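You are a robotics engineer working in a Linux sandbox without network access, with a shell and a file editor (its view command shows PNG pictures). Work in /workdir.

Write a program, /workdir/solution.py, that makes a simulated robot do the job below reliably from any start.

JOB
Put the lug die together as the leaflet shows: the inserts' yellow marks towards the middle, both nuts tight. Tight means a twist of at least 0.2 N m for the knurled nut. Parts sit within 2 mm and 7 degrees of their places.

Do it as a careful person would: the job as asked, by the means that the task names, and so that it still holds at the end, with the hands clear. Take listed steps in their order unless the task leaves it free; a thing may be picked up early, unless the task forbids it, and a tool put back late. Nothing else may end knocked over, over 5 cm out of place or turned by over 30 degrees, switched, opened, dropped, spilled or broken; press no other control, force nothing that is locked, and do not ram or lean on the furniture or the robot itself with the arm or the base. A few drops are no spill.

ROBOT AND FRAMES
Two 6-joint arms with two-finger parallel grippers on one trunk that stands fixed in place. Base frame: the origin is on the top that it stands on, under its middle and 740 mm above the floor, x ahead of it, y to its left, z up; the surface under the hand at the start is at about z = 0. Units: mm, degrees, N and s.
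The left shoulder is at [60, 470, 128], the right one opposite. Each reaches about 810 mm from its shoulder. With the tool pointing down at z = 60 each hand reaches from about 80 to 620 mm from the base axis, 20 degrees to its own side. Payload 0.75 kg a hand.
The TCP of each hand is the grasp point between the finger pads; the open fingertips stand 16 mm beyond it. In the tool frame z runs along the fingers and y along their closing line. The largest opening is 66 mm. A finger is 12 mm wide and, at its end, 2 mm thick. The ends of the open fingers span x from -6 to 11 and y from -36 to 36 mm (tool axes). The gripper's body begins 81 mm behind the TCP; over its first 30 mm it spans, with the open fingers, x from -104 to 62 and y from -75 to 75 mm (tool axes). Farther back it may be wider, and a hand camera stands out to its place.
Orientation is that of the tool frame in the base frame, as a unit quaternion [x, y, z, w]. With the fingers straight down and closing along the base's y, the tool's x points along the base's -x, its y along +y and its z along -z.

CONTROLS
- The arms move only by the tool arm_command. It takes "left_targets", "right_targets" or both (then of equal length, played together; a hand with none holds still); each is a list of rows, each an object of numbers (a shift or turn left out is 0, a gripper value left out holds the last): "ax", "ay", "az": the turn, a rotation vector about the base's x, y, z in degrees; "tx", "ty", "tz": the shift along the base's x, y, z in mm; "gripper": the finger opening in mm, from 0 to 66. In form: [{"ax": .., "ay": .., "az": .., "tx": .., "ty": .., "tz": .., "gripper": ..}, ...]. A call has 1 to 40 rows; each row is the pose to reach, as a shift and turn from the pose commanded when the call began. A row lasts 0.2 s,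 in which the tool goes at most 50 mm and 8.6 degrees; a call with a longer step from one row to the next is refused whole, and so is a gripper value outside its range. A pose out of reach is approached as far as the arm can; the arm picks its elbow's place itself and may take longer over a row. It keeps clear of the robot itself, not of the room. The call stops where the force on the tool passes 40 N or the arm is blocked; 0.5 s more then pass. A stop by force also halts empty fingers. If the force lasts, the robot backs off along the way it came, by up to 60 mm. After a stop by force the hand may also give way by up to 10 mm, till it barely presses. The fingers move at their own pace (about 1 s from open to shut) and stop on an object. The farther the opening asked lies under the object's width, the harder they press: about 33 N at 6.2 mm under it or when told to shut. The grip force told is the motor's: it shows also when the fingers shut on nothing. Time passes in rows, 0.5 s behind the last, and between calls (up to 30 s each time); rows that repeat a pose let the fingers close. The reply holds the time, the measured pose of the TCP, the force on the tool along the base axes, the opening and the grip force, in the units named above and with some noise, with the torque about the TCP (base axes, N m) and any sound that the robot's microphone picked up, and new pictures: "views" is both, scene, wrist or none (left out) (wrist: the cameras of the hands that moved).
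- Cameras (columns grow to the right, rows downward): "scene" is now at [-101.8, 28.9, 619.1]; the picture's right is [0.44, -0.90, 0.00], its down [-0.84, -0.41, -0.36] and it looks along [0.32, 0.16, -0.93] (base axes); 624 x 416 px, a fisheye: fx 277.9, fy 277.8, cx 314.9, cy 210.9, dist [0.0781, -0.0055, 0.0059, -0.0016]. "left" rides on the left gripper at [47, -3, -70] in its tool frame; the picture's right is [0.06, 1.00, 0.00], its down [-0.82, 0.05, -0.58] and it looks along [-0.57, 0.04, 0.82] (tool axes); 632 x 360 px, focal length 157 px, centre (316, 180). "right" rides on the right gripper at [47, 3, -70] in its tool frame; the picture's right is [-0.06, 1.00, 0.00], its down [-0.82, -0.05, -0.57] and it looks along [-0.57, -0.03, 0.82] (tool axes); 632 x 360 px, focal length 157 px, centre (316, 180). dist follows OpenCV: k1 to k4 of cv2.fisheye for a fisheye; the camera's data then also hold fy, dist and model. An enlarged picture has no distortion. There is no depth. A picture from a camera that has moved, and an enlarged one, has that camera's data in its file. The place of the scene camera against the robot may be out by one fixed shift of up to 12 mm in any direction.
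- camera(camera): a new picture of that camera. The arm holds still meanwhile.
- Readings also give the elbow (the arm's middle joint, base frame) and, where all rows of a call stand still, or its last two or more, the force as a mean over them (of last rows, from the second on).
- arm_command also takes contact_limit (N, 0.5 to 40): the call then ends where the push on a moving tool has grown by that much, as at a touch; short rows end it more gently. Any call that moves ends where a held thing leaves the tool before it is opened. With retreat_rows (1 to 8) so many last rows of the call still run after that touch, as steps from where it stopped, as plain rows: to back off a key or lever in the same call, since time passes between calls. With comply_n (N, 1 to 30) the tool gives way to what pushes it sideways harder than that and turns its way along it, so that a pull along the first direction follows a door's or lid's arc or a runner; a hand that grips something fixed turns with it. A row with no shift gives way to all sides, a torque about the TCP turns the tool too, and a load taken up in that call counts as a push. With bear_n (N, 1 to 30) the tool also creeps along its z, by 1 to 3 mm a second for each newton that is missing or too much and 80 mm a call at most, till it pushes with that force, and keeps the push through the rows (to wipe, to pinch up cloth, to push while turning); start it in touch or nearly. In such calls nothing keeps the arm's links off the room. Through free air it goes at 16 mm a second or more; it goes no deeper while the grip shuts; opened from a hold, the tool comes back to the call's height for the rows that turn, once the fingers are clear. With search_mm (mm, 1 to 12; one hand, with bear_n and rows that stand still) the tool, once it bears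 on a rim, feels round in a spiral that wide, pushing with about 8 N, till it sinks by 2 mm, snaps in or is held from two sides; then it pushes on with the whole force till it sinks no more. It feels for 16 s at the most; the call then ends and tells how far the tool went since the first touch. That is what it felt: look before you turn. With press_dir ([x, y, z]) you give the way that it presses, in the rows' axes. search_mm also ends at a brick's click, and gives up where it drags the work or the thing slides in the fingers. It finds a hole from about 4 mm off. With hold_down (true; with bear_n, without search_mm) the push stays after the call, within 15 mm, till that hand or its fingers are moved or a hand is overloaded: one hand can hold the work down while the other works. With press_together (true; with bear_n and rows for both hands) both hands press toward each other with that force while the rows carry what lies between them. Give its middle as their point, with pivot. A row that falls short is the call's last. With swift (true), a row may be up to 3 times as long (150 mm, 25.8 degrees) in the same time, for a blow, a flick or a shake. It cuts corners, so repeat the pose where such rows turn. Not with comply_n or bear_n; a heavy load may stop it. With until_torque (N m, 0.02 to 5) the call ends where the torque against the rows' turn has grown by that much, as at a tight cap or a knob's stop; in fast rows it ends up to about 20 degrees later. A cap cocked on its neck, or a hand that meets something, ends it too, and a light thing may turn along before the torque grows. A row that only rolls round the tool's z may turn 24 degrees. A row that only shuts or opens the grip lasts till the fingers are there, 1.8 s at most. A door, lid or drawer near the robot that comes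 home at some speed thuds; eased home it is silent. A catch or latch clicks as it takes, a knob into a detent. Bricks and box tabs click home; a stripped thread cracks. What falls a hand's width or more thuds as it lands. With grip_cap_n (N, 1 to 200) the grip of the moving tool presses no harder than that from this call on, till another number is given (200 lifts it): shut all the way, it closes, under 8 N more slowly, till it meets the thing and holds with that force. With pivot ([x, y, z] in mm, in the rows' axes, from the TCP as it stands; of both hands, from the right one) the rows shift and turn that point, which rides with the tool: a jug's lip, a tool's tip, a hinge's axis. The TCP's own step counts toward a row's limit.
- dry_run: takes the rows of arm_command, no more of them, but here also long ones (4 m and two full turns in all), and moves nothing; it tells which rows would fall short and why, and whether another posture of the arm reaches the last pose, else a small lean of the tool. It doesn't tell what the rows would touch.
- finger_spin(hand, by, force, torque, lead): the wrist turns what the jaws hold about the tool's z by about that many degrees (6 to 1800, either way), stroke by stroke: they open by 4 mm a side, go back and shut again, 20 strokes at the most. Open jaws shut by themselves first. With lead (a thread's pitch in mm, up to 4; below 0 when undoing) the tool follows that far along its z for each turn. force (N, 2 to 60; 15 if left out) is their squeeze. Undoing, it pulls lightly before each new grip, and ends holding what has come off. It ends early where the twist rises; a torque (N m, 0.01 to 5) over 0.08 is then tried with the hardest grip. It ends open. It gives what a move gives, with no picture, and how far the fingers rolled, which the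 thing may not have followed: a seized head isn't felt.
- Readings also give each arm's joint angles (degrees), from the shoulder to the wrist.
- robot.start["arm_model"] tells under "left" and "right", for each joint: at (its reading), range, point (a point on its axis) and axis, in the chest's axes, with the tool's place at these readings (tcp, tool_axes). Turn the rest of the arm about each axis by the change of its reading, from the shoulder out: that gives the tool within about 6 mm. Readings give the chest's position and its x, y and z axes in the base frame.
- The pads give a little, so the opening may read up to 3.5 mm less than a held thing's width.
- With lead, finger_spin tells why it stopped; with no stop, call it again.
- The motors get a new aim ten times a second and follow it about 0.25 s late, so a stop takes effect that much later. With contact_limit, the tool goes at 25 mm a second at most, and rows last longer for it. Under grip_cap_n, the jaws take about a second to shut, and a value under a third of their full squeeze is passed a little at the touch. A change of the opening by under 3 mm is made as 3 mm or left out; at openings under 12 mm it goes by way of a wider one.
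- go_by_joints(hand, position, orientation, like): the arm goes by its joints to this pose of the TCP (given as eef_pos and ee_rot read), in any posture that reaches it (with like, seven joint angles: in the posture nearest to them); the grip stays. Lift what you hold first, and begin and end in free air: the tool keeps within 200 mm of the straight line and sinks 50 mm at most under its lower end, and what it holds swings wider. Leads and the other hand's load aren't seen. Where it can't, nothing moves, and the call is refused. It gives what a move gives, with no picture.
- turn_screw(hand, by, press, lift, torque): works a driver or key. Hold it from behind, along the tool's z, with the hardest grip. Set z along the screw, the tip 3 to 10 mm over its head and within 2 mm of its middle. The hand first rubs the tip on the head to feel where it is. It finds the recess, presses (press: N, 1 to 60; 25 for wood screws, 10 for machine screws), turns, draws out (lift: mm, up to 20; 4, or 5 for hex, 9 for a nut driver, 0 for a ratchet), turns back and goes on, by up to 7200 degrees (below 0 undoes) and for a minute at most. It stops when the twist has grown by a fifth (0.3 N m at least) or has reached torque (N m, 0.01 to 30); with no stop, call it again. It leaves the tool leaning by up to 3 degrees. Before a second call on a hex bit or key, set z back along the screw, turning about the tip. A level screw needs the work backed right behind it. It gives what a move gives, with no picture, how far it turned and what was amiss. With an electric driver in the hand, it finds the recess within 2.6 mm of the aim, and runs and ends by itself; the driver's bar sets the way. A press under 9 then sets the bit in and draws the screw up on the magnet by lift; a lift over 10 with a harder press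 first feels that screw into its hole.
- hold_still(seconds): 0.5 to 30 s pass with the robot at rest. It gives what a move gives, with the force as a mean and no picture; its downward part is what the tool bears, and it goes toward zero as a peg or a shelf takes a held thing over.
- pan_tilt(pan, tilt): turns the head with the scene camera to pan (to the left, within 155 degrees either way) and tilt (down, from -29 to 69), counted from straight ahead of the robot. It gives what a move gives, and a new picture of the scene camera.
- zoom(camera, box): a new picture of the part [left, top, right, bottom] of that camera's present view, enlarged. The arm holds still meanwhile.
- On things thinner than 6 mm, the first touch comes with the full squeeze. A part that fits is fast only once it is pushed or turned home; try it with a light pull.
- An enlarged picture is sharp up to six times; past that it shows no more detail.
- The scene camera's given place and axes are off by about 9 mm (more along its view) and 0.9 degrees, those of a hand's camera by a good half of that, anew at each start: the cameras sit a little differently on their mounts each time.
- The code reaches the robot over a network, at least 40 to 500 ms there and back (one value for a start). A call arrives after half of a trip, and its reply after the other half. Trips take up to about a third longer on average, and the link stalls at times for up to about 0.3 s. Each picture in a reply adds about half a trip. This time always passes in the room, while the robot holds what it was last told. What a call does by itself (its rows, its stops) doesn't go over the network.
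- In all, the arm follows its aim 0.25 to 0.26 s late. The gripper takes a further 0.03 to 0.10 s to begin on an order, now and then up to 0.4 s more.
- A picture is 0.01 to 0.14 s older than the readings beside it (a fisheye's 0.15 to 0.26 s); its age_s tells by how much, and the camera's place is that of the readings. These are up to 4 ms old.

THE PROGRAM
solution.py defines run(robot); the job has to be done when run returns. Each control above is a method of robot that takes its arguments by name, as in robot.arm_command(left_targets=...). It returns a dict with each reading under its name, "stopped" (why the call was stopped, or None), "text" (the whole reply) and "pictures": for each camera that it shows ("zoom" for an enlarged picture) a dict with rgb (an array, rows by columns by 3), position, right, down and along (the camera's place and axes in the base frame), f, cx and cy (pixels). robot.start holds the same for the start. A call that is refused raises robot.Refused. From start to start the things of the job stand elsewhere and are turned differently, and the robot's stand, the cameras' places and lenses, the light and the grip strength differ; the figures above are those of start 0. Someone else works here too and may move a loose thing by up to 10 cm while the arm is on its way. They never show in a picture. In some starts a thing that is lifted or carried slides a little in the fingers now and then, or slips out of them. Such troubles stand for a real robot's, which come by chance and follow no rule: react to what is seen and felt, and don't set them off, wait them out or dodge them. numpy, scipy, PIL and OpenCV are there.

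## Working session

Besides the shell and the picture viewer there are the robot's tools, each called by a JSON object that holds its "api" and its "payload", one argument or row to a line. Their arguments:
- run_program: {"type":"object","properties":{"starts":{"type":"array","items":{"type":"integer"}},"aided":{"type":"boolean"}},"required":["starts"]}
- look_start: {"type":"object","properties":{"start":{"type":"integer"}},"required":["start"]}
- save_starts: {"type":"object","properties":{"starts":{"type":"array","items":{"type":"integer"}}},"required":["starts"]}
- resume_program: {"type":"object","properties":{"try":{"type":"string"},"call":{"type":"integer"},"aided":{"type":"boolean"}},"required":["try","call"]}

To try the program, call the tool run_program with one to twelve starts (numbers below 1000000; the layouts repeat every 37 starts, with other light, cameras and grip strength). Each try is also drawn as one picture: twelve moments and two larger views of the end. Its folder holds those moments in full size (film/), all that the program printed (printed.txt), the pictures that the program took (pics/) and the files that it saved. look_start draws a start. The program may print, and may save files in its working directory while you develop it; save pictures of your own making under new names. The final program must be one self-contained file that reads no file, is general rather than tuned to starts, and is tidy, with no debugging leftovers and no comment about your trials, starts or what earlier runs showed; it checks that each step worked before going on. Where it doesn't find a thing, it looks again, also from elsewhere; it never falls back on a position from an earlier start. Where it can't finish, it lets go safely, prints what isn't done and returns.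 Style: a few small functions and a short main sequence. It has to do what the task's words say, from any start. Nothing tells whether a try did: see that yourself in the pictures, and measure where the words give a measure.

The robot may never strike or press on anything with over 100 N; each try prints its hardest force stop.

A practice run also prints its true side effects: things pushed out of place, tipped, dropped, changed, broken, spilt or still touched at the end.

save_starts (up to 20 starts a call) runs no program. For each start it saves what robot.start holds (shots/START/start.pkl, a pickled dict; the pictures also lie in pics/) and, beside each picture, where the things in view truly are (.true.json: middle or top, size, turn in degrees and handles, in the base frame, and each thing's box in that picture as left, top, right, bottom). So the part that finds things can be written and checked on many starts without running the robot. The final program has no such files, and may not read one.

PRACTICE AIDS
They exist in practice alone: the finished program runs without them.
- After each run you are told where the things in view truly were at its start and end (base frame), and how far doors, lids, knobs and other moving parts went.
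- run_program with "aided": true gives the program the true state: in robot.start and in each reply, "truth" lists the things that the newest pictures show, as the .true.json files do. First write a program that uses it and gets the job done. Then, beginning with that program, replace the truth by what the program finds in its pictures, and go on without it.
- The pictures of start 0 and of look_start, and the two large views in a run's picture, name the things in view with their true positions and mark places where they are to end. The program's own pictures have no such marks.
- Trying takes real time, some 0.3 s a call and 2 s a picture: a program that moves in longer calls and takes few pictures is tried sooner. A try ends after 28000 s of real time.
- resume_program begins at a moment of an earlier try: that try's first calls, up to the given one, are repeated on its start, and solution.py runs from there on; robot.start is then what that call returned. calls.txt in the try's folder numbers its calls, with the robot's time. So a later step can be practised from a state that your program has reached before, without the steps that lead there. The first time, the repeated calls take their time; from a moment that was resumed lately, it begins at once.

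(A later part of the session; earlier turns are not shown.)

```bash
cd /workdir && cat src/d_arm.py
```

```text
# ---------------------------------------------------------------- an arm

JOINTS = [0, 1, 3, 4, 5, 6]
PLAY = np.array([.09, .85, .33, .06, .14, .08])   # how far a joint's aim must lead before the joint slides
SAG = np.array([0, -1.5, -.38, 0, 0, 0])          # aim less reading, at rest
ERROR_DOUBT = np.array([3] * 6 + [4] * 3 + [.6] * 3 + [8, 8, .5])
ROW = ('tx', 'ty', 'tz', 'ax', 'ay', 'az')
CRUISE = 115                                      # height that clears everything on the mat


class Arm:
    """Kinematics with fitted errors (joint offsets, camera mount, foot), and moves that allow for friction."""

    def __init__(self, robot, side):
        self.robot, self.side, self.sign = robot, side, 1 if side == 'left' else -1
        model, chest = robot.start['arm_model'][side], np.array(robot.start['chest position'])
        self.zero, self.limits, self.axes = (np.array(model[key])[JOINTS] for key in ('at', 'range', 'axis'))
        self.axes /= norm(self.axes, axis=1, keepdims=True)
        self.pivots = np.array(model['point'])[JOINTS] + chest
        self.home = frame(model['tcp'] + chest, Rotation.from_matrix(np.array(model['tool_axes']).T).as_rotvec(degrees=True))
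        self.error, self.load, self.q = np.zeros(15), None, self.zero
        self.read(robot.start)
        self.mount = inv(self.links(self.q)[-1]) @ camera_pose(robot.start['pictures'][side])

    def links(self, q):
        """The motion of each link from the model's posture, and last the tool's pose as it is read."""
        out = [np.eye(4)]
        for axis, pivot, angle in zip(self.axes, self.pivots, q - self.zero):
            turn = frame(turn=axis * angle)
            turn[:3, 3] = pivot - turn[:3, :3] @ pivot
            out.append(out[-1] @ turn)
        return out[1:] + [out[-1] @ self.home]

    def solve(self, pose, q):
        for _ in range(25):
            *links, tool = self.links(q)
            axes = np.array([link[:3, :3] @ axis for link, axis in zip(links, self.axes)])
            levers = tool[:3, 3] - [apply(link, pivot) for link, pivot in zip(links, self.pivots)]
            step = np.linalg.solve(np.r_[np.radians(np.cross(axes, levers)).T, axes.T], between(tool, pose))
            q = q + step * min(1, 25 / (np.abs(step).max() + 1e-9))
            if np.abs(step).max() < .02:
                return q
        raise Trouble('a pose is out of reach')

    def tool(self, q=None, error=None):
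        """The true pose of the tool at these joint readings."""
        q, error = self.q if q is None else q, self.error if error is None else error
        return frame(error[12:]) @ self.links(q + error[:6])[-1]

    def eye(self, q, error=None):
        error = self.error if error is None else error
        return self.tool(q, error) @ self.mount @ twist(error[6:12])

    def stretch(self, pose):
        """From the shoulder to the wrist."""
        return apply(pose, (0, 0, -200)) - self.error[12:] - self.pivots[1]

    def joints(self, pose, near=None):
        """The readings at which the tool truly has this pose."""
        if near is None:
            x, y, _ = self.stretch(pose)
            bearing, yaw = np.degrees(np.arctan2([y, -pose[0, 1]], [x, pose[1, 1]]))
            near = np.array([-self.sign * bearing, 15, 80, 0, 85, self.sign * ((yaw - bearing + 180) % 360 - 180)])
        return self.solve(frame(-self.error[12:]) @ pose, near + self.error[:6]) - self.error[:6]

    def elbow_room(self, q):
        """How much farther the back of the upper arm may lean towards the left wall."""
        bearing, lean = np.radians(q[:2] * (-self.sign, 1))
        return LEFT_WALL - 36 - self.pivots[1, 1] - 300 * np.sin(lean) * np.sin(bearing)

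    def slack(self, pose):
        """By how much the pose is within reach and the joints' ranges; negative if it is not."""
        spare = 601 - norm(self.stretch(pose))
        if spare < 0:
            return spare
        try:
            q = self.joints(pose)
        except Trouble:
            return -1
        return min(spare, (q - self.limits[:, 0]).min() - 7, (self.limits[:, 1] - q).min() - 7, q[4] - 15, self.elbow_room(q))

    def body(self, gap=None):
        """The hand with what it holds, in the tool frame."""
        hand = PALM + fingers(self.gap if gap is None else gap)
        return hand + self.load[0].kind.shape.moved(self.load[1]) if self.load else hand

    def read(self, reply):
        turn = Rotation.from_quat(reply[self.side + '_ee_rot']).as_rotvec(degrees=True)
        self.q = self.solve(frame(reply[self.side + '_eef_pos'], turn), np.array(reply[self.side + '_joint angles'])[JOINTS])
        self.gap, self.aim = reply[self.side + '_finger_gap'], self.q + SAG
        self.torque = abs(reply[self.side + '_torque'][2])

    def grips(self, part):
        return abs(self.gap + .8 - part.kind.width) < 2.7

    def send(self, aims, touching=False, **row):
        """Plays joint aims. A touching move keeps its shortfall as a push; a free one counts it as sag."""
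        while aims:
            start = self.links(self.aim)[-1]
            steps = [between(start, self.links(aim)[-1]) for aim in aims[:40]]
            count = next((k for k, step in enumerate(steps) if norm(step[3:]) > 110), len(steps))
            rows = [dict(zip(ROW, step.tolist()), **row) for step in steps[:count]]
            reply = self.robot.arm_command(**{self.side + '_targets': rows})
            self.read(reply)
            if reply['stopped']:
                self.aim = self.q
                raise Trouble(f"the {self.side} arm was stopped: {reply['stopped']}")
            if touching or aims[count:]:
                self.aim = aims[count - 1]
            aims = aims[count:]

    def follow(self, path, touching=False, **row):
        """Moves through joint postures, leading each joint by its play and relaxing it at the end."""
        aims, last = [self.aim], self.q
        for q in path:
            aim = q + SAG + PLAY * np.clip((q - last) / .05, -1, 1)
            change = between(self.links(aims[-1])[-1], self.links(aim)[-1])
            swing = max(norm(change[:3]) / 36, norm(change[3:]) / 7, np.abs(aim - aims[-1]).max() / 7.5,
                        np.abs(aim - aims[-1])[:3].max() / (2.2 if self.load else 3.5))
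            aims += list(np.linspace(aims[-1], aim, int(swing) + 2)[1:])
            last = q
        self.send(aims[1:] + [aims[-1], last + SAG], touching, **row)

    def straight(self, start, end, q):
        change = between(start, end)
        path = [q]
        for share in np.linspace(0, 1, int(norm(change[:3]) / 15) + 2)[1:]:
            path.append(self.joints(shifted(start, change * share), path[-1]))
        return path[1:]

    def move(self, goal, touching=False, **row):
        self.follow(self.straight(self.tool(), goal, self.q), touching, **row)

    def nudge(self, *steps):
        """Shifts and turns the aim a little, with no allowance for friction."""
        start = self.tool(self.aim)
        self.send([self.joints(shifted(start, np.r_[step, 0, 0, 0][:6]), self.aim) for step in (*steps, steps[-1])], True)

    def miss(self, goal):
        """Where the load, or the fingertips, are against the goal."""
        point = self.load[1][:3, 3] if self.load else (PAD, 0, TIP)
        return apply(self.tool(), point) - apply(goal, point)

    def sink(self, goal, floor=0, gate=0):
        """Steers down to floor mm over the goal, slowly through gate, or until held up; gives the height."""
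        asked, trail = 0, []
        while True:
            *off, height = self.miss(goal)
            over = height - gate
            stall = asked - min((then for then, was in trail if was - height < 1), default=asked)
            if height < floor + .5 or stall >= (4 if over < 3 else 12):
                return height
            trail.append((asked, height))
            step = min(np.clip(over / 2.2, 1, 8) if over > -2 else 4, max(1, height - floor))
            turn = between(self.tool(), goal)[3:]
            aside = -.55 * beyond(np.array(off), .5 * (over < -2))
            self.nudge(np.r_[aside, -step, .5 * beyond(turn[:2], .8), .5 * beyond(turn[2:], .2)])
            asked += step

    def wiggle(self, radius):
        """Leads the hand round a small circle; tells whether it has sunk."""
        height, angles = self.tool()[2, 3], np.radians(range(0, 541, 45))
        radii = radius * np.minimum(1, np.minimum(angles, angles[::-1]) / (np.pi / 2))
        self.nudge(*np.c_[radii * np.cos(angles), radii * np.sin(angles), 0 * angles])
        return self.tool()[2, 3] < height - 1.8

    def grip(self, gap):
        aim = self.aim
        self.send([aim] * 3, True, gripper=float(gap))

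    def roll(self, end, pace=23, **limit):
        """Turns the last joint alone to this angle; tells whether the turn was stopped."""
        turn = self.links(self.aim)[5][:3, :3] @ self.axes[5] * (end - self.q[5])
        shares = np.linspace(0, 1, int(norm(turn) / pace) + 2)[1:]
        rows = [dict(zip(ROW[3:], (turn * share).tolist())) for share in [*shares, 1]]
        aim, reply = self.aim, self.robot.arm_command(**{self.side + '_targets': rows}, **limit)
        self.read(reply)
        if not reply['stopped']:
            self.aim[:5] = aim[:5]
        return reply['stopped']

    def drawn_in(self, pose, reach):
        """The pose, shifted towards or away from the shoulder as far as reach and the wall demand."""
        x, y, z = self.stretch(pose)
        outward = np.array([x, y, 0]) / np.hypot(x, y)
        pose = frame(outward * min(0, np.sqrt(reach ** 2 - z ** 2) - np.hypot(x, y))) @ pose
        while self.elbow_room(self.joints(pose)) < 0:
            pose = frame(outward * 5) @ pose
        return pose

    def lift(self, height):
        self.move(self.drawn_in(raised(self.tool(), height), 600))

    def aloft(self, pose):
        lowest = apply(pose, self.load[1][:3, 3] if self.load else (0, 0, TIP))[2]
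        return self.drawn_in(raised(pose, max(0, CRUISE - lowest)), 555 if self.load else 585)

    def travel(self, goal, fixtures, **row):
        """Up, across and down to the goal; across by way of an open place if the fixtures are in the way."""
        self.move(self.aloft(self.tool()))
        start, end = self.q, self.joints(self.aloft(goal))
        hub = self.joints(at(260, 220 * self.sign, 170) @ DOWN)[:5]

        def path(*stops):
            postures = np.vstack([np.linspace(a, b, 9)[1:] for a, b in zip([start, *stops], stops)])
            return [self.joints(self.aloft(self.tool(q)), q) for q in postures]

        def room(postures):
            return min(8, *(self.body(66).distance(apply(inv(self.tool(q)), fixtures)) for q in postures))

        route = path(end)
        if room(route) < 8:
            route = max(route, path(np.r_[hub, start[5]], np.r_[hub, end[5]], end), key=room)
        self.follow(route, **row)
        self.move(goal)

    def sight(self, q):
        """What the camera would show at these readings, with the hand and its load in the way."""
        blockers = [(fingers(self.gap, .6), self.tool(q))]
        if self.load:
            blockers.append((self.load[0].kind.shape, self.tool(q) @ self.load[1]))
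        return View(self.robot.start['pictures'][self.side], self.eye(q), blockers)

    def look(self, points, margin):
        """A picture enlarged to the points and a margin in mm round them."""
        sight = self.sight(self.q)
        pixels = sight.project(points)
        size = np.array(sight.rgb.shape[1::-1])
        pad = margin * sight.f / np.median(apply(inv(sight.pose), points)[:, 2])
        low, high = np.clip(pixels.min(0) - pad, 0, size), np.clip(pixels.max(0) + pad, 0, size)
        half = size / 2 * np.clip(((high - low) / size).max(), 1 / 6, 1)
        middle = np.clip((low + high) / 2, half, size - half)
        box = np.r_[middle - half, middle + half].round().astype(int).tolist()
        picture = self.robot.zoom(camera=self.side, box=box)['pictures']['zoom']
        return View(picture, sight.pose, sight.blockers)

    def misfit(self, error, sightings, pose):
        """How far the error model is from explaining (readings, pose in the camera) of one thing."""
        offs = [untwist(inv(pose) @ self.eye(q, error) @ seen) / (.25, .25, .35, .15, .15, .1) for q, seen in sightings]
        return np.r_[np.ravel(offs), error / ERROR_DOUBT]

    def learn(self, sightings, pose):
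        self.error = least_squares(self.misfit, self.error, args=(sightings, pose), loss='soft_l1', f_scale=2).x

    def insight(self, q):
        """What a sighting from this posture tells about the errors, as an information matrix."""
        sightings = [(q, frame((0, 0, 190)))]
        pose = self.eye(q) @ sightings[0][1]
        slope = np.array([self.misfit(self.error + d * .01, sightings, pose)[:6] * 100 for d in np.eye(15)])
        return slope @ slope.T
```

```bash
cd /workdir && cat src/e_job.py
```

```text
# ---------------------------------------------------------------- the job

THREAD_START, NUT_SEATED = 76, 67   # heights of a nut's underside
TIGHT = .35                         # N m beyond the wrist's friction


@dataclass
class Seat:
    name: str
    place: np.ndarray     # in the base's frame
    gate: float           # height of the part's underside where it first meets the die
    guide: 'Seat' = None  # the seat of the part that has the holes for it
    drop: float = 0       # from how far over its place it is let go; nought: when it rests
    part: Thing = None

    @property
    def rise(self):
        return self.gate - self.place[2, 3]


def leaflet_steps():
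    ejector = Seat('ejector plate', at(z=BASE_TOP), 51)
    holder = Seat('holder plate', at(z=51), 86)
    runner = Seat('runner block', at(z=51 + POCKET), 65, holder)
    inserts = [Seat('insert', at(yaw=yaw) @ at(-26.5, 0, 51 + POCKET), 74, holder) for yaw in HALF_TURN]
    return [*[Seat('rail', at(63 * s, 0, BASE_TOP), 86) for s in BOTH], ejector,
            *[Seat('ejector pin', at(x, y, 20), 27, ejector, 2) for x, y in PIN_PLACES],
            *[Seat('spring', at(40.5 * s, 0, 27), 51, drop=16) for s in BOTH], holder, runner, *inserts,
            Seat('sprue cone', at(z=64), 74, runner, 2),
            *[Seat('core pin', insert.place @ at(0, 4.4, 4), 71, insert, 2) for insert in inserts],
            *[Seat('washer', at(63 * s, 0, 65), 86, drop=9) for s in BOTH],
            *[Seat('nut', at(63 * s, 0, THREAD_START), 86) for s in BOTH]]


LOOSE = (10, 10, 1.2, .3, .3, 5)
AWKWARD = 20   # the cost beyond which a pose is no good for fine work


class Cell:
    """The robot and what it knows of the table."""

    def __init__(self, robot):
        self.robot, self.arms = robot, [Arm(robot, side) for side in ('left', 'right')]
        self.things, self.head_error, self.out = [], None, list(self.arms)
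        self.standing = [shape.points() for shape in ROBOT]

    @property
    def fixtures(self):
        return np.vstack(self.standing)

    def named(self, name):
        stock = [guest for thing in self.things if thing.name in STOCK for guest in thing.guests]
        return [thing for thing in self.things + stock if thing.name == name]

    @property
    def base(self):
        return self.named('die base')[0]

    def obstacles(self, near, but=None):
        points = [apply(part.pose, part.kind.shape.points()) for thing in self.things
                  for part in [thing, *thing.guests] if part is not but]
        points = np.vstack([self.fixtures, *points])
        return points[norm(points[:, :2] - near[:2, 3], axis=1) < 260]

    def park(self, keep=None):
        for arm in self.out:
            if arm is not keep:
                arm.travel(at(330, 450 * arm.sign, 260) @ DOWN, self.fixtures)
        self.out = [keep] if keep else []

    def survey(self):
        self.park()
        view = photograph_table(self.robot)
        if self.head_error is None:
            self.head_error = head_camera_error(view, read_table(view)[1])
        view.pose = self.head_error @ view.pose
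        die = next((thing for thing in self.named('die base') if thing.guests), None)
        taken = (die.guests if die else []) + [arm.load[0] for arm in self.arms if arm.load]
        leaflet, things = read_table(view, die, [part.name for part in taken])
        for k, thing in enumerate(things):
            for known in self.named(thing.name) if thing.name in STOCK else ():
                known.place, things[k] = thing.place, known
        self.things = things
        self.standing = [shape.points() for shape in ROBOT + [
            LEAFLET.moved(leaflet), WALL.moved(at(leaflet[0, 3] + BEHIND_LEAFLET)), WALL.moved(at(300, LEFT_WALL, 0, 90))]]

    def calibrate(self, arm):
        """Fits the arm's errors to views of one large part from well spread postures."""
        self.park(arm)
        for thing in self.things:
            points = self.obstacles(thing.pose)
            poses = [at(*thing.pose[:2, 3], 30, yaw) @ frame(turn=lean) @ DOWN @ frame((5, 0, -125))
                     for yaw in range(0, 360, 30) for lean in ((0, 0, 0), (28, 0, 0), (-28, 0, 0), (0, 28, 0), (0, -28, 0))]
            poses = [pose for pose in poses if min(arm.slack(pose), arm.slack(raised(pose, 30))) > 10
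                     and arm.body(66).distance(apply(inv(pose), points)) > 22]
            if len(poses) > 15:
                break
        insights = [arm.insight(arm.joints(pose)) for pose in poses]
        known, sightings, misses = np.diag(1 / ERROR_DOUBT ** 2), [], 0
        while len(sightings) < 8 and misses < 4 and poses:
            first = not sightings
            k = np.argmax([arm.body(66).distance(apply(inv(pose), points)) - 100 * pose[2, 2] for pose in poses] if first
                          else [np.linalg.slogdet(known + insight)[1] for insight in insights])
            arm.travel(raised(poses.pop(k), 30 * first), self.fixtures, gripper=66)
            insight, reach = insights.pop(k), (45, 35, 25)[min(2, len(sightings))]
            view = arm.look(apply(thing.pose, thing.shape.points()), reach * .5)
            pose, met = view.find(thing.shape, thing.pose, (15, 15, 15, 4, 4, 6), reach, .8)
            misses = 0 if met > .7 else misses + 1
            if not misses:
                known += insight
                sightings.append((arm.q, inv(view.pose) @ pose))
                arm.learn(sightings, thing.pose)
        if len(sightings) < 8 or arm.misfit(arm.error, sightings, thing.pose).std() > 2.5:
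            arm.error = np.zeros(15)
            raise Trouble(f'the {arm.side} arm cannot be calibrated')

    # ------------------------------------------------------------ choosing how to take hold

    def best_turn(self, arm, part, pose, grasp, points):
        """The cost and pose of the best of the part's equal turns for handling it there."""
        body, options = PALM + fingers(opening(part.kind)), [(np.inf, pose)]
        for turn in part.kind.turns:
            tool = pose @ at(yaw=turn) @ grasp
            slack = min(arm.slack(tool), arm.slack(raised(tool, hover(part.kind))))
            if slack > 0:
                above = points[points[:, 2] > apply(tool, (PAD, 0, TIP))[2] - 1]
                room = body.distance(apply(inv(tool), above))
                if room > .3:
                    stretch = max(0, norm(arm.stretch(raised(tool, 40))) - 520)
                    cost = 14 / min(room, 12) + 20 / min(slack + 2, 30) + stretch ** 2 / 250 + abs(arm.joints(tool)[5]) / 300
                    options.append((cost, pose @ at(yaw=turn)))
        return min(options, key=lambda option: option[0])

    def plan(self, part, pose):
        """The best (cost, arm, grasp, part's turned pose) for moving the part to pose."""
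        here, there = self.obstacles(part.pose, part), self.obstacles(pose, part)
        best = (np.inf, None, None, None)
        for (lean, grasp), arm in product(grasps(part), self.arms):
            if abs(lean) / 5 + 3 < best[0]:
                cost, source = self.best_turn(arm, part, part.pose, grasp, here)
                more = self.best_turn(arm, part, pose, grasp, there)[0] if cost < best[0] else np.inf
                if more < AWKWARD and cost + more + abs(lean) / 5 < best[0]:
                    best = cost + more + abs(lean) / 5, arm, grasp, source
        return best

    def free_spots(self, part, onward=None):
        """Poses for the part on the mat between the arms, from which it can be brought to onward."""
        taken = np.zeros((1200, 1200), 'u1')
        for points in [apply(thing.pose, thing.shape.points()) for thing in self.things if thing is not part] + self.standing:
            hull = cv2.convexHull((points[:, :2] + 600).astype('i4'))
            cv2.polylines(cv2.fillConvexPoly(taken, hull, 1), [hull], True, 1, 24)
        outline = part.kind.shape.points()
        places = sorted(product(range(70, 400, 15), range(-240, 241, 15)), key=lambda xy: np.hypot(xy[0] - 60, abs(xy[1]) + 470))
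        for (x, y), yaw in product(places, (0,) if part.kind.turns is ROUND else (0, 90, 30, 120, 60, 150)):
            spot = at(x, y, 0, yaw)
            columns, rows, _ = (apply(spot, outline) + 600).astype(int).T
            if not taken[rows, columns].any() and (onward is None or self.plan(Thing(part.name, spot), onward)[1]):
                yield spot

    # ------------------------------------------------------------ looking

    def locate(self, arm, thing, near=None):
        """Looks at a thing on the mat (near: only round this point); gives its pose and the view."""
        points = apply(thing.pose, thing.shape.points())
        if near is not None:
            shown = apply(thing.pose, arm.sight(arm.q).visible(thing.shape, thing.pose)[0])
            order = np.argsort(norm(shown - near, axis=1))
            points = shown[order[:max(250, len(order) // 2)]] if len(shown) else points
        fits = []
        for reach, yaws, enough in ((5, (0,), .55), (20, range(-9, 10, 3), .42)):
            view = arm.look(points, reach + 2)
            fits.append((*view.fit(thing.shape, thing.pose, LOOSE, reach, yaws), view))
            pose, met, view = max(fits, key=lambda fit: fit[1])
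            if met > enough:
                thing.place = level(pose)
                return pose, view
        raise Trouble(f'the {thing.name} is not where it was')

    def locate_guest(self, view, host_pose, part, sigma):
        """Refines where a part sits in its host, in a view of the host."""
        others = sum((g.kind.shape.moved(g.place) for g in part.host.guests if g is not part), part.host.kind.shape)
        blockers, view.blockers = view.blockers, view.blockers + [(others, host_pose)]
        pose, met = view.fit(part.kind.shape, host_pose @ part.place, sigma)
        view.blockers = blockers
        return inv(host_pose) @ pose, met

    def check_hold(self, arm):
        """Looks at how the part lies in the fingers, allowing for it to have slid or swung."""
        part, held = arm.load
        if not arm.grips(part):
            raise Trouble(f'the {part.name} has slipped out')
        tool, pads = arm.tool(), at(PAD, 0, TIP - 4)
        view = arm.look(apply(tool @ held, part.kind.shape.points()), 6)
        view.blockers = [(fingers(part.kind.width + 1.5, .4), tool)]
        fits = []
        for slide, swing in product((0, 2, 4, 6, 9, -2, -4), (0, 4, -4, 9, -9)):
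            guess = tool @ pads @ frame(turn=(0, swing, 0)) @ inv(pads) @ held @ at(z=-slide)
            sigma = (1, .7, 1, .3, 2, .4) if slide or swing else (1, .7, .4, .3, 1, .4)
            pose, met = view.fit(part.kind.shape, guess, sigma)
            fits.append((met - .08 * bool(slide or swing) - .008 * (abs(slide) + abs(swing)), pose))
        arm.load = part, inv(tool) @ max(fits, key=lambda fit: fit[0])[1]

    # ------------------------------------------------------------ handling

    def pick(self, arm, part, grasp, source):
        self.park(arm)
        kind, turn = part.kind, inv(part.pose) @ source
        arm.travel(raised(source @ grasp, hover(kind)), self.fixtures, gripper=opening(kind))
        pose, view = self.locate(arm, part.host or part, part.pose[:3, 3] if part.host else None)
        if part.host:
            pose = pose @ self.locate_guest(view, pose, part, (.4, .4, .2, .4, .4, 1))[0]
        goal = pose @ turn @ grasp
        arm.move(raised(goal, hover(kind) - 6))
        if arm.sink(goal) > 4:
            raise Trouble(f'the fingers do not get round the {part.name}')
        arm.grip(0)
        if not arm.grips(part):
            raise Trouble(f'the {part.name} was not gripped')
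        x, _, z = apply(inv(arm.tool()), pose[:3, 3])
        lean = untwist(inv(arm.tool()) @ goal)[4]
        held = frame(turn=(0, lean, 0)) @ inv(grasp)
        held[:3, 3] = x, 0, z
        (part.host.guests if part.host else self.things).remove(part)
        arm.load, part.host = (part, held), None
        arm.lift(hover(kind))

    def viewpoint(self, arm, goal, seat):
        """A tool pose over the die from which enough of it shows past the held part."""
        base, points = self.base, self.obstacles(goal)
        poses = [raised(goal, seat.rise + 14)]
        high = raised(goal, max(100 - seat.gate, 14) + seat.rise)
        poses += [frame(goal[:3, :2] @ shift * (1, 1, 0)) @ high
                  for shift in ((-35, 0), (0, 60), (0, -60), (-70, 0), (0, 90), (0, -90))]
        poses = poses[:1] + [pose for pose in poses[1:]
                             if arm.slack(pose) > 0 and arm.body().distance(apply(inv(pose), points)) > 6]
        counts = [len(arm.sight(arm.joints(pose)).visible(base.shape, base.pose)[0]) for pose in poses]
        return next(pose for pose, count in zip(poses, counts) if count >= min(250, .8 * max(counts)))

    def aim_at(self, arm, seat, turn):
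        """Looks at the held part and the die; gives the tool's pose with the part in its seat."""
        arm.travel(self.viewpoint(arm, self.base.pose @ seat.place @ turn @ inv(arm.load[1]), seat), self.fixtures)
        self.check_hold(arm)
        pose, view = self.locate(arm, self.base, apply(self.base.pose, seat.place[:3, 3]))
        place = seat.place
        if seat.guide:
            guide = seat.guide.part
            guide.place = level(self.locate_guest(view, pose, guide, (.4, .4, .05, .05, .05, .5))[0], guide.place[2, 3])
            place = guide.place @ inv(seat.guide.place) @ place
        return pose @ place @ turn @ inv(arm.load[1])

    def put_in(self, arm, seat, turn):
        for _ in range(5):
            goal = self.aim_at(arm, seat, turn)
            arm.move(raised(goal, max(seat.rise + 12, arm.miss(goal)[2])))
            if work_in(arm, goal, seat):
                break
            arm.move(raised(goal, seat.rise + 14))
        else:
            raise Trouble(f'the {seat.name} does not go in')
        part = seat.part = arm.load[0]
        part.host, part.place = self.base, seat.place
        self.base.guests.append(part)
        let_go(arm)

    def check_seat(self, arm, seat):
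        pose, view = self.locate(arm, self.base, apply(self.base.pose, seat.place[:3, 3]))
        place, met = self.locate_guest(view, pose, seat.part, (1, 1, 1, 1, 1, 2))

    def put_down(self, arm, onward=None):
        """Sets the held part on the mat, where it can be picked up again."""
        part, held = arm.load
        for spot in self.free_spots(part, onward):
            cost, pose = self.best_turn(arm, part, spot, inv(held), self.obstacles(spot))
            if cost < AWKWARD:
                goal = pose @ inv(held)
                arm.travel(raised(goal, hover(part.kind)), self.fixtures)
                arm.sink(goal, -9, 4)
                part.place = level(arm.tool() @ held)
                self.things.append(part)
                return let_go(arm)
        raise Trouble(f'there is no place to set the {part.name} down')

    def fetch(self, name, pose):
        """Picks up the part that is easiest to bring to pose, if need be by way of the mat; gives the arm."""
        parts = sorted(self.named(name), key=lambda part: norm(part.pose[:3, 3] - pose[:3, 3]))
        if not parts:
            raise Trouble(f'no {name} is in sight')
        (_, arm, *how), part = min(((self.plan(part, pose), part) for part in parts[:2]), key=lambda pair: pair[0][0])
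        for spot in () if arm else self.free_spots(part, pose):
            _, arm, *how = self.plan(part, spot)
            if arm:
                break
        if not arm:
            raise Trouble(f'the {name} cannot be brought to the die')
        self.pick(arm, part, *how)
        return arm

    def fill(self, seat):
        pose = self.base.pose @ raised(seat.place, seat.drop)
        while not seat.part:
            arm = next((arm for arm in self.arms if arm.load), None) or self.fetch(seat.name, pose)
            self.park(arm)
            part, held = arm.load
            cost, target = self.best_turn(arm, part, pose, inv(held), self.obstacles(pose))
            if cost > AWKWARD + 10:
                self.put_down(arm, pose)
            else:
                self.put_in(arm, seat, inv(pose) @ target)
                self.check_seat(arm, seat)

    # ------------------------------------------------------------ tightening

    def free_arc(self, arm, nut, grip):
        """The longest run of the last joint's angles at which the open hand round the nut touches nothing."""
        if norm(arm.stretch(raised(grip, 50))) > 600 or arm.elbow_room(arm.joints(raised(grip, 50))) < 0:
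            return []
        q, points, hand = arm.joints(grip), self.obstacles(grip, nut), arm.body(opening(nut.kind))
        arcs = groupby(range(-160 * arm.sign, 161 * arm.sign, 10 * arm.sign),
                       lambda angle: hand.distance(apply(inv(arm.tool(np.r_[q[:5], angle])), points)) > 4)
        return max((list(arc)[::-1] for free, arc in arcs if free), key=len, default=[])

    def tighten(self, seat):
        """Runs the nut down in strokes until it takes the twist."""
        nut, over = seat.part, at(*seat.place[:2, 3], NUT_SEATED + 13.5) @ DOWN @ at(z=-TIP)
        arcs = {arm: self.free_arc(arm, nut, self.base.pose @ over) for arm in self.arms}
        arm = max(arcs, key=lambda arm: min(len(arcs[arm]), 25) * 20 - norm(arm.stretch(nut.pose @ DOWN)))
        if len(arcs[arm]) < 5:
            raise Trouble('there is no room to turn the nut')
        first, *_, last = arcs[arm]
        self.park(arm)
        arm.travel(raised(rolled(arm, self.base.pose @ over, first), 46), self.fixtures, gripper=opening(nut.kind))
        grip = rolled(arm, self.locate(arm, self.base, nut.pose[:3, 3])[0] @ over, first)
        arm.move(raised(grip, 36))
        arm.sink(grip)
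        friction = []
        for _ in range(4500 // abs(last - first)):
            for _ in range(3):
                if norm(arm.miss(grip)) > 1.2:
                    arm.move(grip)
            arm.grip(0)
            if not arm.grips(nut):
                raise Trouble('the nut was not gripped')
            arm.nudge((0, 0, -5))
            tight = stroke(arm, last, friction)
            arm.nudge((0, 0, 5))
            arm.grip(opening(nut.kind))
            if tight:
                break
            arm.roll(first)
        else:
            raise Trouble('the nut does not get tight')
        arm.lift(46)
        nut.place = seat.place = at(*seat.place[:2, 3], NUT_SEATED)
        self.check_seat(arm, seat)

    # ------------------------------------------------------------ troubles

    def recover(self):
        """Lifts the hands clear, notes what has slipped out of them, and maps the table anew."""
        for arm in self.out:
            if arm.load:
                arm.grip(0)
                arm.load = arm.load if arm.grips(arm.load[0]) else None
            if not arm.load:
                arm.grip(min(66, arm.gap + 10))
            arm.lift(40)
        self.survey()

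    def attempt(self, step, *details):
        for tries_left in (3, 2, 1, 0):
            try:
                if tries_left < 3:
                    self.recover()
                return step(*details)
            except (Trouble, self.robot.Refused):
                if not tries_left:
                    raise


def opening(kind):
    return min(66., max(13., kind.width + 10.))


def hover(kind):
    """How far the hand rises from a grip for the fingertips to be well over the part."""
    return kind.shape.points()[:, 2].max() - kind.tips + 24


def grasps(part):
    """The ways to hold a part, as (lean about the closing line, tool pose in the part's frame)."""
    for lean, spin in product((0, 15, -15, 30, -30), HALF_TURN if part.kind.turns is ONE_WAY else ONE_WAY):
        lift = 5.5 * abs(np.sin(np.radians(lean))) * (part.kind.tips > 0)
        yield lean, at(z=part.kind.tips + lift, yaw=spin) @ frame(turn=(0, lean, 0)) @ DOWN @ at(-PAD, 0, -TIP)


def work_in(arm, goal, seat):
    """Lowers the load into its seat, wiggling it where it is held up; tells whether it has got home."""
    for _ in range(4):
        if arm.sink(goal, seat.drop or -6, seat.rise) < max(3.5, seat.drop + 1):
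            return True
        if not any(map(arm.wiggle, (1.5, 2.5, 3.5))):
            break
    return False


def let_go(arm):
    """Opens the fingers and lifts them clear."""
    kind, arm.load = arm.load[0].kind, None
    arm.grip(opening(kind))
    arm.lift(hover(kind))


def rolled(arm, pose, angle):
    """The pose turned about its z so that the last joint stands at this angle."""
    return arm.tool(np.r_[arm.joints(pose)[:5], angle])


def stroke(arm, last, friction):
    """Turns the gripped nut on, in small steps once it bears; tells whether it is tight."""
    while abs(last - arm.q[5]) > 8:
        if not arm.roll(last, 12, until_torque=.12):
            friction.append(arm.torque)
            return False
        for step in range(10):
            if abs(last - arm.q[5]) < 8 or arm.roll(arm.q[5] - 5 * arm.sign):
                break
            twist_now = arm.torque - np.median(friction or [.1])
            if twist_now > TIGHT or step == 9 and twist_now > .25:
                return True
            if step > 2 and twist_now < .08:
                break
    return False


def run(robot):
    cell, seats = Cell(robot), leaflet_steps()
    cell.attempt(cell.survey)
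    for arm in cell.arms:
        cell.attempt(cell.calibrate, arm)
    for seat in seats:
        cell.attempt(cell.fill, seat)
    for seat in seats[-2:]:
        cell.attempt(cell.tighten, seat)
    cell.park()
```

```bash
cd /workdir && cat src/c_vision.py src/z_dev.py
```

```text
# ---------------------------------------------------------------- fitting shapes to pictures

def camera_pose(picture):
    pose = frame(picture['position'])
    u, _, v = np.linalg.svd(np.c_[picture['right'], picture['down'], picture['along']])
    pose[:3, :3] = u @ v
    return pose


class View:
    """A pinhole picture, its camera's pose, and the (shape, pose) pairs that may block the sight."""

    def __init__(self, picture, pose, blockers=()):
        self.rgb, self.f, self.pose, self.blockers = picture['rgb'], picture['f'], pose, list(blockers)
        self.centre = np.array([picture['cx'], picture['cy']]) - .5
        self.gradients = {}

    def project(self, points):
        local = apply(inv(self.pose), points)
        return local[..., :2] / np.maximum(local[..., 2:], 1e-3) * self.f + self.centre

    def ray(self, pixel):
        ray = self.pose[:3, :3] @ np.r_[(pixel - self.centre) / self.f, 1]
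        return ray / norm(ray)

    def ground(self, pixel, z):
        ray = self.ray(pixel)
        return self.pose[:3, 3] + ray * (z - self.pose[2, 3]) / ray[2]

    def contrast(self, pixels, normals, blur):
        """Edge strength across each normal, at a row of pixels for each."""
        if blur not in self.gradients:
            image = cv2.GaussianBlur(np.log(self.rgb.astype('f4') + 30), (0, 0), blur)
            self.gradients[blur] = [cv2.Sobel(image, cv2.CV_32F, *d, scale=5 * blur) for d in ((1, 0), (0, 1))]
        gx, gy = (cv2.remap(g, pixels.astype('f4'), None, cv2.INTER_LINEAR) for g in self.gradients[blur])
        nx, ny = normals.T.astype('f4')[..., None, None]
        return np.maximum(norm(gx * nx + gy * ny, axis=2) - .7 * norm(gx * ny - gy * nx, axis=2), 0)

    def visible(self, shape, pose):
        """The shape's edge points that show, with their pixels and the edges' normals there."""
        eye = self.pose[:3, 3]
        edges = shape.outline(apply(inv(pose), eye))
        pixels = self.project(apply(pose, edges[:, :3]))
        keep = ((pixels > 3) & (pixels < np.array(self.rgb.shape[1::-1]) - 4)).all(1)
        for other, place in [(shape, pose), *self.blockers]:
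            keep[keep] = ~other.hides(apply(inv(place) @ pose, edges[keep, :3]), apply(inv(place), eye))
        edges, pixels = edges[keep], pixels[keep]
        along = self.project(apply(pose, edges[:, :3] + .1 * edges[:, 3:])) - pixels
        return edges[:, :3], pixels, along[:, ::-1] * (1, -1) / (norm(along, axis=1, keepdims=True) + 1e-9)

    def nearest_edges(self, pixels, normals, reach):
        """For each pixel, the offset along its normal to an edge of the picture, and a weight."""
        t = np.linspace(-reach, reach, 2 * int(min(reach * 1.5, 20)) + 1)
        g = self.contrast(pixels[:, None] + t[:, None] * normals[:, None], normals, 1.0 if reach < 7 else 1.5)
        peak = (g[:, 1:-1] >= g[:, :-2]) & (g[:, 1:-1] > g[:, 2:])
        k = np.argmax(peak * g[:, 1:-1] / (g[:, 1:-1] + 2.5) * np.exp(-1.5 * (t[1:-1] / reach) ** 2), 1)
        i = np.arange(len(k))
        a, b, c = g[i, k], g[i, k + 1], g[i, k + 2]
        offset = t[k + 1] + (t[1] - t[0]) * np.clip((a - c) / np.minimum(2 * (a - 2 * b + c), -1e-6), -.5, .5)
        return offset, peak[i, k] * np.clip((b - .4) / 2, 0, 1)

    def sweep(self, shape, pose, reach, yaws=(0,)):
        """Slides the shape over the picture by up to reach mm; gives the pose that meets most edges."""
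        eye = self.pose[:3, 3]
        span = reach * self.f / apply(inv(self.pose), pose[:3, 3])[2]
        blur = max(1.5, round(span / 16))
        slides = np.array(list(product(np.arange(-span, span + .1, blur), repeat=2)))
        slides = slides[norm(slides, axis=1) <= span]
        best, found = -1, pose
        for yaw in yaws:
            _, pixels, normals = self.visible(shape, pose @ at(yaw=yaw))
            if len(pixels) < 5:
                continue
            thin = slice(None, None, max(1, len(pixels) // 150))
            g = self.contrast(pixels[thin, None] + slides, normals[thin], blur)
            score = (g / (g + 2.5)).mean(0) * (1 - .15 * (norm(slides, axis=1) / span) ** 2)
            if score.max() > best:
                middle = pixels.mean(0)
                swing = np.degrees(np.cross(self.ray(middle), self.ray(middle + slides[score.argmax()])))
                best, found = score.max(), frame(eye, swing) @ frame(-eye) @ pose @ at(yaw=yaw)
        return found

    def fit(self, shape, prior, sigma, reach=0, yaws=(0,)):
        """The shape's pose near a prior (sigma: its doubt in the shape's axes), and the share of edges met."""
        pose = self.sweep(shape, prior, reach, yaws) if reach else prior
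        belief = np.diag(1 / np.square(sigma))
        grain = max(1, self.f / norm(pose[:3, 3] - self.pose[:3, 3]) / 4.5)
        for span in np.array([12, 8, 6, 4, 3, 3]) * grain:
            points, pixels, normals = self.visible(shape, pose)
            if len(points) < 5:
                return prior, 0.0
            offset, weight = self.nearest_edges(pixels, normals, span)
            slope = np.stack([((self.project(apply(pose @ twist(d * .01), points)) - pixels) * normals).sum(1) * 100
                              for d in np.eye(6)], 1)
            pull, step = belief @ untwist(inv(pose) @ prior), np.zeros(6)
            for scale in (span / 2, span / 3, span / 4, span / 4):
                w = weight / (1 + ((offset - slope @ step) / max(scale, .8 * grain)) ** 2) / max(2.5, span / 2 / grain) ** 2
                step = np.linalg.solve(slope.T @ (slope * w[:, None]) + belief, slope.T @ (w * offset) + pull)
            pose = pose @ twist(step)
        return pose, np.mean(weight * (np.abs(offset - slope @ step) < 1.5 * grain))

    def find(self, shape, prior, sigma, reach, enough):
        """Fits from guesses scattered round the prior until enough of the edges are met."""
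        scatter, best = np.random.default_rng(0), (prior, 0.0)
        for attempt in range(12):
            guess = prior @ twist(scatter.normal(size=6) * sigma * .5 * (attempt > 0))
            pose, _ = self.fit(shape, guess, sigma, reach, np.linspace(-.6, .6, 3) * sigma[5])
            best = max(best, self.fit(shape, pose, sigma, 3), key=lambda fit: fit[1])
            if best[1] > enough:
                break
        return best


# ---------------------------------------------------------------- mapping the table with the head camera

MAP_SCALE, MAP_FAR, MAP_NEAR, MAP_SIDE = 1.5, 660, -120, 500
ON_MAT = (20, 20, .05, .02, .02, 10)


def fisheye_pixel(picture, point):
    local = apply(inv(camera_pose(picture)), point)
    angle = np.arctan2(norm(local[:2]), local[2])
    angle *= 1 + sum(k * angle ** (2 * i + 2) for i, k in enumerate(picture['dist']))
    return np.array([picture['cx'], picture['cy']]) + picture['f'] * angle * local[:2] / norm(local[:2])


def photograph_table(robot):
    """Enlarged pictures of the head camera, joined into one that looks straight down."""
    whole = robot.pan_tilt(pan=0, tilt=64)['pictures']['scene']
    tiles = []
    for x, y in product((20, 230, 480), (-340, -110, 110, 350)):
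        u, v = fisheye_pixel(whole, (x, y, 0)).astype(int).tolist()
        tiles.append(robot.zoom(camera='scene', box=[u - 53, v - 53, u + 53, v + 53])['pictures']['zoom'])
    return join_tiles(tiles)


def join_tiles(tiles):
    x, y, z = tiles[0]['position']
    rgb = np.zeros((int((MAP_FAR - MAP_NEAR) * MAP_SCALE), int(2 * MAP_SIDE * MAP_SCALE), 3), 'u1')
    view = View(dict(rgb=rgb, f=z * MAP_SCALE, cx=(MAP_SIDE - y) * MAP_SCALE, cy=(MAP_FAR - x) * MAP_SCALE),
                at(x, y, z, 90) @ DOWN)
    square = corners(0, 300, 300, 250)
    for tile in tiles:
        source = View(tile, camera_pose(tile))
        warp = cv2.getPerspectiveTransform(source.project(square).astype('f4'), view.project(square).astype('f4'))
        cv2.warpPerspective(tile['rgb'], warp, rgb.shape[1::-1], rgb, cv2.INTER_LINEAR, cv2.BORDER_TRANSPARENT)
    return view


def warmth_of(view):
    """Log of red over blue, counted from the mat's."""
    logs = np.log(cv2.GaussianBlur(view.rgb.astype('f4'), (0, 0), 1) + 8)
    warmth = logs[..., 0] - logs[..., 2]
    return (warmth - np.median(warmth[::8, ::8])) * view.rgb.any(2)


def blank(warmth, view, shape, pose, margin=2):
    hull = cv2.convexHull(view.project(apply(pose, shape.points())).astype('i4'))
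    cv2.fillConvexPoly(warmth, hull, 0)
    cv2.polylines(warmth, [hull], True, 0, int(2 * margin * MAP_SCALE))


def find_leaflet(view, warmth):
    """The pose of the leaflet's foot: the near side of the one patch that is wider than any part."""
    wide = cv2.morphologyEx((warmth > .3).astype('u1'), cv2.MORPH_OPEN, np.ones((160, 160), 'u1'))
    wide[view.project((200, 0, 0))[1].astype(int):] = 0
    hull = cv2.approxPolyDP(cv2.convexHull(cv2.findNonZero(wide)), 8, True)[:, 0] if wide.any() else []
    points = [view.ground(pixel, 0) for pixel in hull]
    sides = [sorted((points[i - 1], b), key=lambda p: p[1]) for i, b in enumerate(points) if norm(points[i - 1] - b) > 300]
    if not sides:
        raise Trouble('the leaflet is not in sight')
    a, b = min(sides, key=lambda side: side[0][0] + side[1][0])
    guess = at(*(a + b) / 2, np.degrees(np.arctan2(a[0] - b[0], b[1] - a[1])))
    return level(view.fit(LEAFLET_RIM, guess, (20, 60, .05, .02, .02, 5), 70, range(-4, 5, 2))[0])


def likely_places(view, warmth, kind):
    """Poses, best first, at which a patch of the kind's size and colour shows."""
    length, width, z = kind.face
    shrink = int(np.clip(width / 8, 1, 4))
    scale = view.f / (view.pose[2, 3] - z) / shrink
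    patch = cv2.resize(((warmth > kind.tone[0]) & (warmth < kind.tone[1])).astype('f4'), None,
                       fx=1 / shrink, fy=1 / shrink, interpolation=cv2.INTER_AREA)
    half = int((np.hypot(length, width) / 2 + 6 + length / 25) * scale)
    v, u = np.mgrid[-half:half + 1, -half:half + 1] / scale
    yaws = [0] if kind.turns is ROUND else range(0, 180, 6)
    scores = []
    for a in np.radians(yaws):
        out = np.hypot(u, v) - width / 2 if kind.turns is ROUND else np.maximum(
            np.abs(v * np.cos(a) + u * np.sin(a)) - length / 2, np.abs(u * np.cos(a) - v * np.sin(a)) - width / 2)
        inside, around = out < 0, np.abs(out - 3.5 - length / 25) < 2
        scores.append(cv2.filter2D(patch, -1, (inside / inside.sum() - around / around.sum()).astype('f4')))
    best, which = np.max(scores, 0), np.argmax(scores, 0)
    for _ in range(kind.count + 4):
        _, score, _, (u, v) = cv2.minMaxLoc(best)
        if score < .5:
            return
        yield at(*view.ground((np.array([u, v]) + .5) * shrink - .5, z)[:2], 0, yaws[which[v, u]]), score
        cv2.circle(best, (u, v), int(max(width, 14) * .8 * scale), 0, -1)


def find_parts(view, warmth, name, count):
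    """Up to count parts of this kind; what is found is blanked out of the warmth picture."""
    kind, fits, found = KINDS[name], [], []
    yaws = (0,) if kind.turns is ROUND else (-4, -2, 0, 2, 4)
    for guess, score in likely_places(view, warmth, kind):
        for flip in (0, 180) if kind.turns is ONE_WAY else (0,):
            pose, met = view.fit(kind.shape, guess @ at(yaw=flip), ON_MAT, 3 + kind.face[0] / 10, yaws)
            fits.append((score + met, met, level(pose)))
    fits.sort(key=lambda fit: -fit[0])
    for total, met, pose in fits:
        apart = all(norm(pose[:3, 3] - thing.pose[:3, 3]) > max(kind.face[1], 10) for thing in found)
        if total > 1.42 and met > .55 and apart and len(found) < count:
            found.append(Thing(name, pose))
            blank(warmth, view, found[-1].shape, pose)
    return found


def head_camera_error(view, things):
    """The correction that puts the large parts flat on the mat and the pole's foot at the origin."""
    large = [thing for thing in things if thing.kind.face[0] >= 100]
    spots = np.array([view.fit(thing.kind.shape, thing.pose, (20, 20, 20, 1, 1, 5))[0][:3, 3] for thing in large])
    rows = np.r_[np.c_[spots[:, :2], np.ones(len(spots))], np.diag([80, 80, .1])]
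    slope_x, slope_y, height = np.linalg.lstsq(rows, np.r_[spots[:, 2], 0, 0, 0], rcond=None)[0]
    flatten = frame((0, 0, -height), np.degrees([-slope_y, slope_x, 0]))
    foot, met = view.fit(POLE_FOOT, inv(flatten), ON_MAT, 30)
    return frame(-apply(flatten, foot[:3, 3]) * (1, 1, 0) * (met > .4)) @ flatten


def follow_die(view, warmth, die):
    """Finds the partly built die again, near where it was."""
    for reach, yaws in ((4, (0,)), (110, range(-24, 25, 4))):
        pose, _ = view.fit(die.shape, die.pose, ON_MAT, reach, yaws)
        pose, met = view.fit(die.shape, pose, ON_MAT, 8, (-2, 0, 2))
        if met > .5:
            die.place = level(pose)
            blank(warmth, view, die.shape, die.pose)
            return die
    raise Trouble('the die is not in sight')


def read_table(view, die=None, taken=()):
    """The leaflet's pose and the things on the mat; taken names the parts that are no longer there."""
    warmth = warmth_of(view)
    leaflet = find_leaflet(view, warmth)
    wall = cv2.morphologyEx((warmth > .3).astype('u1'), cv2.MORPH_OPEN, np.ones((1, 400), 'u1'))
    warmth[wall > 0] = 0
    blank(warmth, view, LEAFLET, leaflet, 6)
    for shape in ROBOT:
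        blank(warmth, view, shape, at(), 4)
    things = [follow_die(view, warmth, die)] if die else []
    for name, kind in KINDS.items():
        count = kind.count - [*taken, die and die.name].count(name)
        if kind.face and count > 0:
            things += find_parts(view, warmth, name, count)
    return leaflet, things



# ================================================================ development hooks
import os, pickle, sys, time, traceback, json
np.set_printoptions(precision=2, suppress=True, linewidth=200)
class Rec:
    def __init__(s, robot):
        s.r, s.start, s.Refused, s.n, s.log, s.last, s.real = robot, robot.start, robot.Refused, 0, [], {}, 0
    def __getattr__(s, name):
        f = getattr(s.r, name)
        def g(**k):
            t = time.time(); o = f(**k); s.n += 1; s.real += time.time() - t; s.last.update(o)
            if 'sound' in o.get('text', '') or o.get('stopped') and 'search_mm' not in k:
                P('  !!', name, o.get('stopped'), [l for l in o['text'].split('\n') if 'sound' in l])
            if 'truth' in o and o.get('pictures'): s.truth = o['truth']
            if s.n % 50 == 0: pickle.dump(s.log, open('log.pkl', 'wb'))
            s.log.append((s.n, name, k, {a: b for a, b in o.items() if a not in ('pictures', 'text')}))
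            return o
        return g
R = None; NF = [0]; TAG = ['']
def P(*a):
    with open('dev.txt', 'a') as f: print(f'[{R.n}]', *a, file=f)
def draw(view, items):
    im = view.rgb[..., ::-1].copy()
    for k, (shape, T) in enumerate(items):
        for p in view.visible(shape, T)[1]: cv2.circle(im, tuple(np.round(p * 8).astype(int).tolist()), 4, [(255, 0, 255), (0, 255, 0)][k], -1, cv2.LINE_AA, 3)
    return im
_fit = View.fit; HOLD = []
def fit(s, shape, prior, sigma, reach=0, yaws=(0,)):
    pose, met = _fit(s, shape, prior, sigma, reach, yaws)
    if s.rgb.shape[0] < 400:
        who = sys._getframe(1).f_code.co_name
        if who == 'check_hold':
            HOLD.append((met, s, shape, prior, sigma, pose)); return pose, met
        NF[0] += 1; name = f'fits/{R.n:04d}_{NF[0]:03d}_{who}'
        os.makedirs('fits', exist_ok=True); cv2.imwrite(name + '.jpg', draw(s, [(shape, pose)]))
        if who != 'find': P(f'  fit {NF[0]} {who} met {met:.2f} n {len(s.visible(shape, pose)[0])} f {s.f:.0f}', untwist(inv(prior) @ pose))
        pickle.dump((R.n, s.f, s.centre, s.pose, [(b.__dict__, p) for b, p in s.blockers], shape.__dict__, prior, sigma, reach, yaws, pose, met), open(name + '.pkl', 'wb'))
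        cv2.imwrite(f'fits/{R.n:04d}.png', s.rgb[..., ::-1])
    return pose, met
View.fit = fit
def wrap(owner, name, after=None, before=None):
    f = getattr(owner, name) if owner else globals()[name]
    def g(*a, **k):
        n = R.n
        if before: before(*a, **k)
        o = f(*a, **k)
        if after: after(o, R.n - n, *a, **k)
        return o
    setattr(owner, name, g) if owner else globals().__setitem__(name, g)
def miss(arm, goal): return np.r_[arm.miss(goal), between(goal, arm.tool())[3:]]
GOAL = [None]; TRAIL = []
def sink_before(arm, goal, *a): GOAL[0] = goal; TRAIL.clear()
def sink_after(o, n, arm, goal, floor=0, gate=0):
    near = [m for m in TRAIL if abs(m[2] - gate) < 2.2]
    P(f'  sink {o:.2f} in {n}', miss(arm, goal), 'F', R.last[arm.side + '_wrist_force'], 'gate', ' '.join('%.1f@%.1f' % (norm(m[:2]), m[2] - gate) for m in near) if arm.load else '')
wrap(Arm, 'sink', sink_after, sink_before)
wrap(Arm, 'nudge', lambda o, n, arm, *a: GOAL[0] is not None and TRAIL.append(arm.miss(GOAL[0])))
wrap(Arm, 'wiggle', lambda o, n, arm, r: P(f'  wiggle {r} {o}', miss(arm, GOAL[0]), 'F', R.last[arm.side + '_wrist_force']))
wrap(Cell, 'put_down', None, lambda *a: P('PUTDOWN'))
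wrap(Arm, 'grip', lambda o, n, arm, gap: P('  grip', gap, '->', arm.gap))
wrap(Arm, 'learn', lambda o, n, arm, s, p: len(s) > 7 and P('  learn', arm.error, 'rms %.2f' % arm.misfit(arm.error, s, p)[:-15].std()))
wrap(Cell, 'pick', None, lambda c, arm, part, grasp, source: P('PICK', arm.side, part.name, untwist(source)[[0, 1, 5]], 'lean %.0f' % np.degrees(np.arcsin(grasp[0, 2])), 'q', arm.joints(source @ grasp).round(), 'st %.0f' % norm(arm.stretch(source @ grasp))))
wrap(Cell, 'put_in', None, lambda c, arm, seat, turn: P('PUT', seat.name, seat.place[:3, 3], 'turn %.0f' % untwist(turn)[5]))
wrap(Cell, 'survey', lambda o, n, c: P('SURVEY', len(c.things), [(t.name[:3], *untwist(t.pose)[[0, 1, 5]].round().astype(int).tolist()) for t in c.things]))
def held_note(o, n, cell, arm):
    met, s, shape, prior, sigma, pose = HOLD[0]; got = arm.tool() @ arm.load[1]
    best = max(HOLD, key=lambda h: h[0]); chosen = min(HOLD, key=lambda h: norm(h[5] - got)); NF[0] += 1; name = f'fits/{R.n:04d}_{NF[0]:03d}_hold'
    P(f'  hold {NF[0]} met {met:.2f} best {best[0]:.2f}', 'SLID' if chosen is not HOLD[0] else '', untwist(inv(prior) @ got), 'gap', arm.gap)
    cv2.imwrite(name + '.jpg', draw(s, [(shape, got)])); cv2.imwrite(f'fits/{R.n:04d}.png', s.rgb[..., ::-1])
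    pickle.dump((R.n, s.f, s.centre, s.pose, [(b.__dict__, p) for b, p in s.blockers], shape.__dict__, prior, sigma, 0, (0,), got, met), open(name + '.pkl', 'wb'))
    HOLD.clear()
wrap(Cell, 'check_hold', held_note)
wrap(Arm, 'roll', lambda o, n, arm, *a, **k: P('  roll %.0f T %.2f' % (arm.q[5], arm.torque), apply(arm.tool(), (0, 0, TIP))))
wrap(Cell, 'check_seat', None, lambda *a: P('CHECK'))
wrap(Cell, 'recover', None, lambda *a: P('RECOVER'))
def noisy(name):
    f = getattr(Cell, name)
    def g(*a):
        try: return f(*a)
        except Exception as e: P('TROUBLE', name, type(e).__name__, str(e)[:200]); raise
    setattr(Cell, name, g)
for name in ('fill', 'tighten', 'calibrate', 'recover', 'survey'): noisy(name)
_pt = photograph_table
def photograph_table(robot):
    view = _pt(robot); cv2.imwrite(f'map{R.n:04d}.png', view.rgb[..., ::-1]); pickle.dump((view.f, view.centre, view.pose), open(f'map{R.n:04d}.pkl', 'wb')); return view
def save(cell, seats, k):
    start = {a: b for a, b in cell.robot.start.items()}
    robot = cell.robot; cell.robot = None
    for a in cell.arms: a.robot = None
    import io
    class Pk(pickle.Pickler):
        def persistent_id(s, o):
            if isinstance(o, Kind): return ('kind', next(n for n in KINDS if KINDS[n] is o))
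            if isinstance(o, type) and o.__name__ in ('Cell', 'Arm', 'Thing', 'Seat', 'Shape'): return ('cls', o.__name__)
    with open(f'state{k:02d}.pkl', 'wb') as f: Pk(f).dump((cell, seats, k, robot.start, R.n))
    cell.robot = robot
    for a in cell.arms: a.robot = robot
def restore(path):
    class Up(pickle.Unpickler):
        def persistent_load(s, p): return KINDS[p[1]] if p[0] == 'kind' else globals()[p[1]]
    cell, seats, k, R.start, R.n = Up(open(path, 'rb')).load()
    cell.robot = R
    for a in cell.arms: a.robot = R
    for seat, new in zip(seats, leaflet_steps()): seat.gate, seat.drop = new.gate, new.drop
    return cell, seats, k
def run(robot):
    global R
    R = Rec(robot); t0 = time.time()
    try:
        if 'experiment' in globals(): experiment(R); pickle.dump(R.log, open('log.pkl', 'wb')); return
        if RESUME: cell, seats, first = restore(RESUME)
        else:
            cell, seats, first = Cell(R), leaflet_steps(), 0
            cell.attempt(cell.survey)
            for arm in cell.arms if LAST else (): cell.attempt(cell.calibrate, arm)
        steps = [(cell.fill, seat) for seat in seats] + [(cell.tighten, seat) for seat in seats[-2:]]
        for k in range(first, min(LAST, len(steps))):
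            save(cell, seats, k); P(f'===== STEP {k} {steps[k][1].name} real {time.time() - t0:.0f} robot {R.real:.0f} sim {R.last.get("time_s")}')
            cell.attempt(*steps[k])
        save(cell, seats, LAST); P('end of steps'); cell.park()
    except Exception:
        P(traceback.format_exc()[-700:]); print(traceback.format_exc()[-200:])
    pickle.dump(R.log, open('log.pkl', 'wb'))
```

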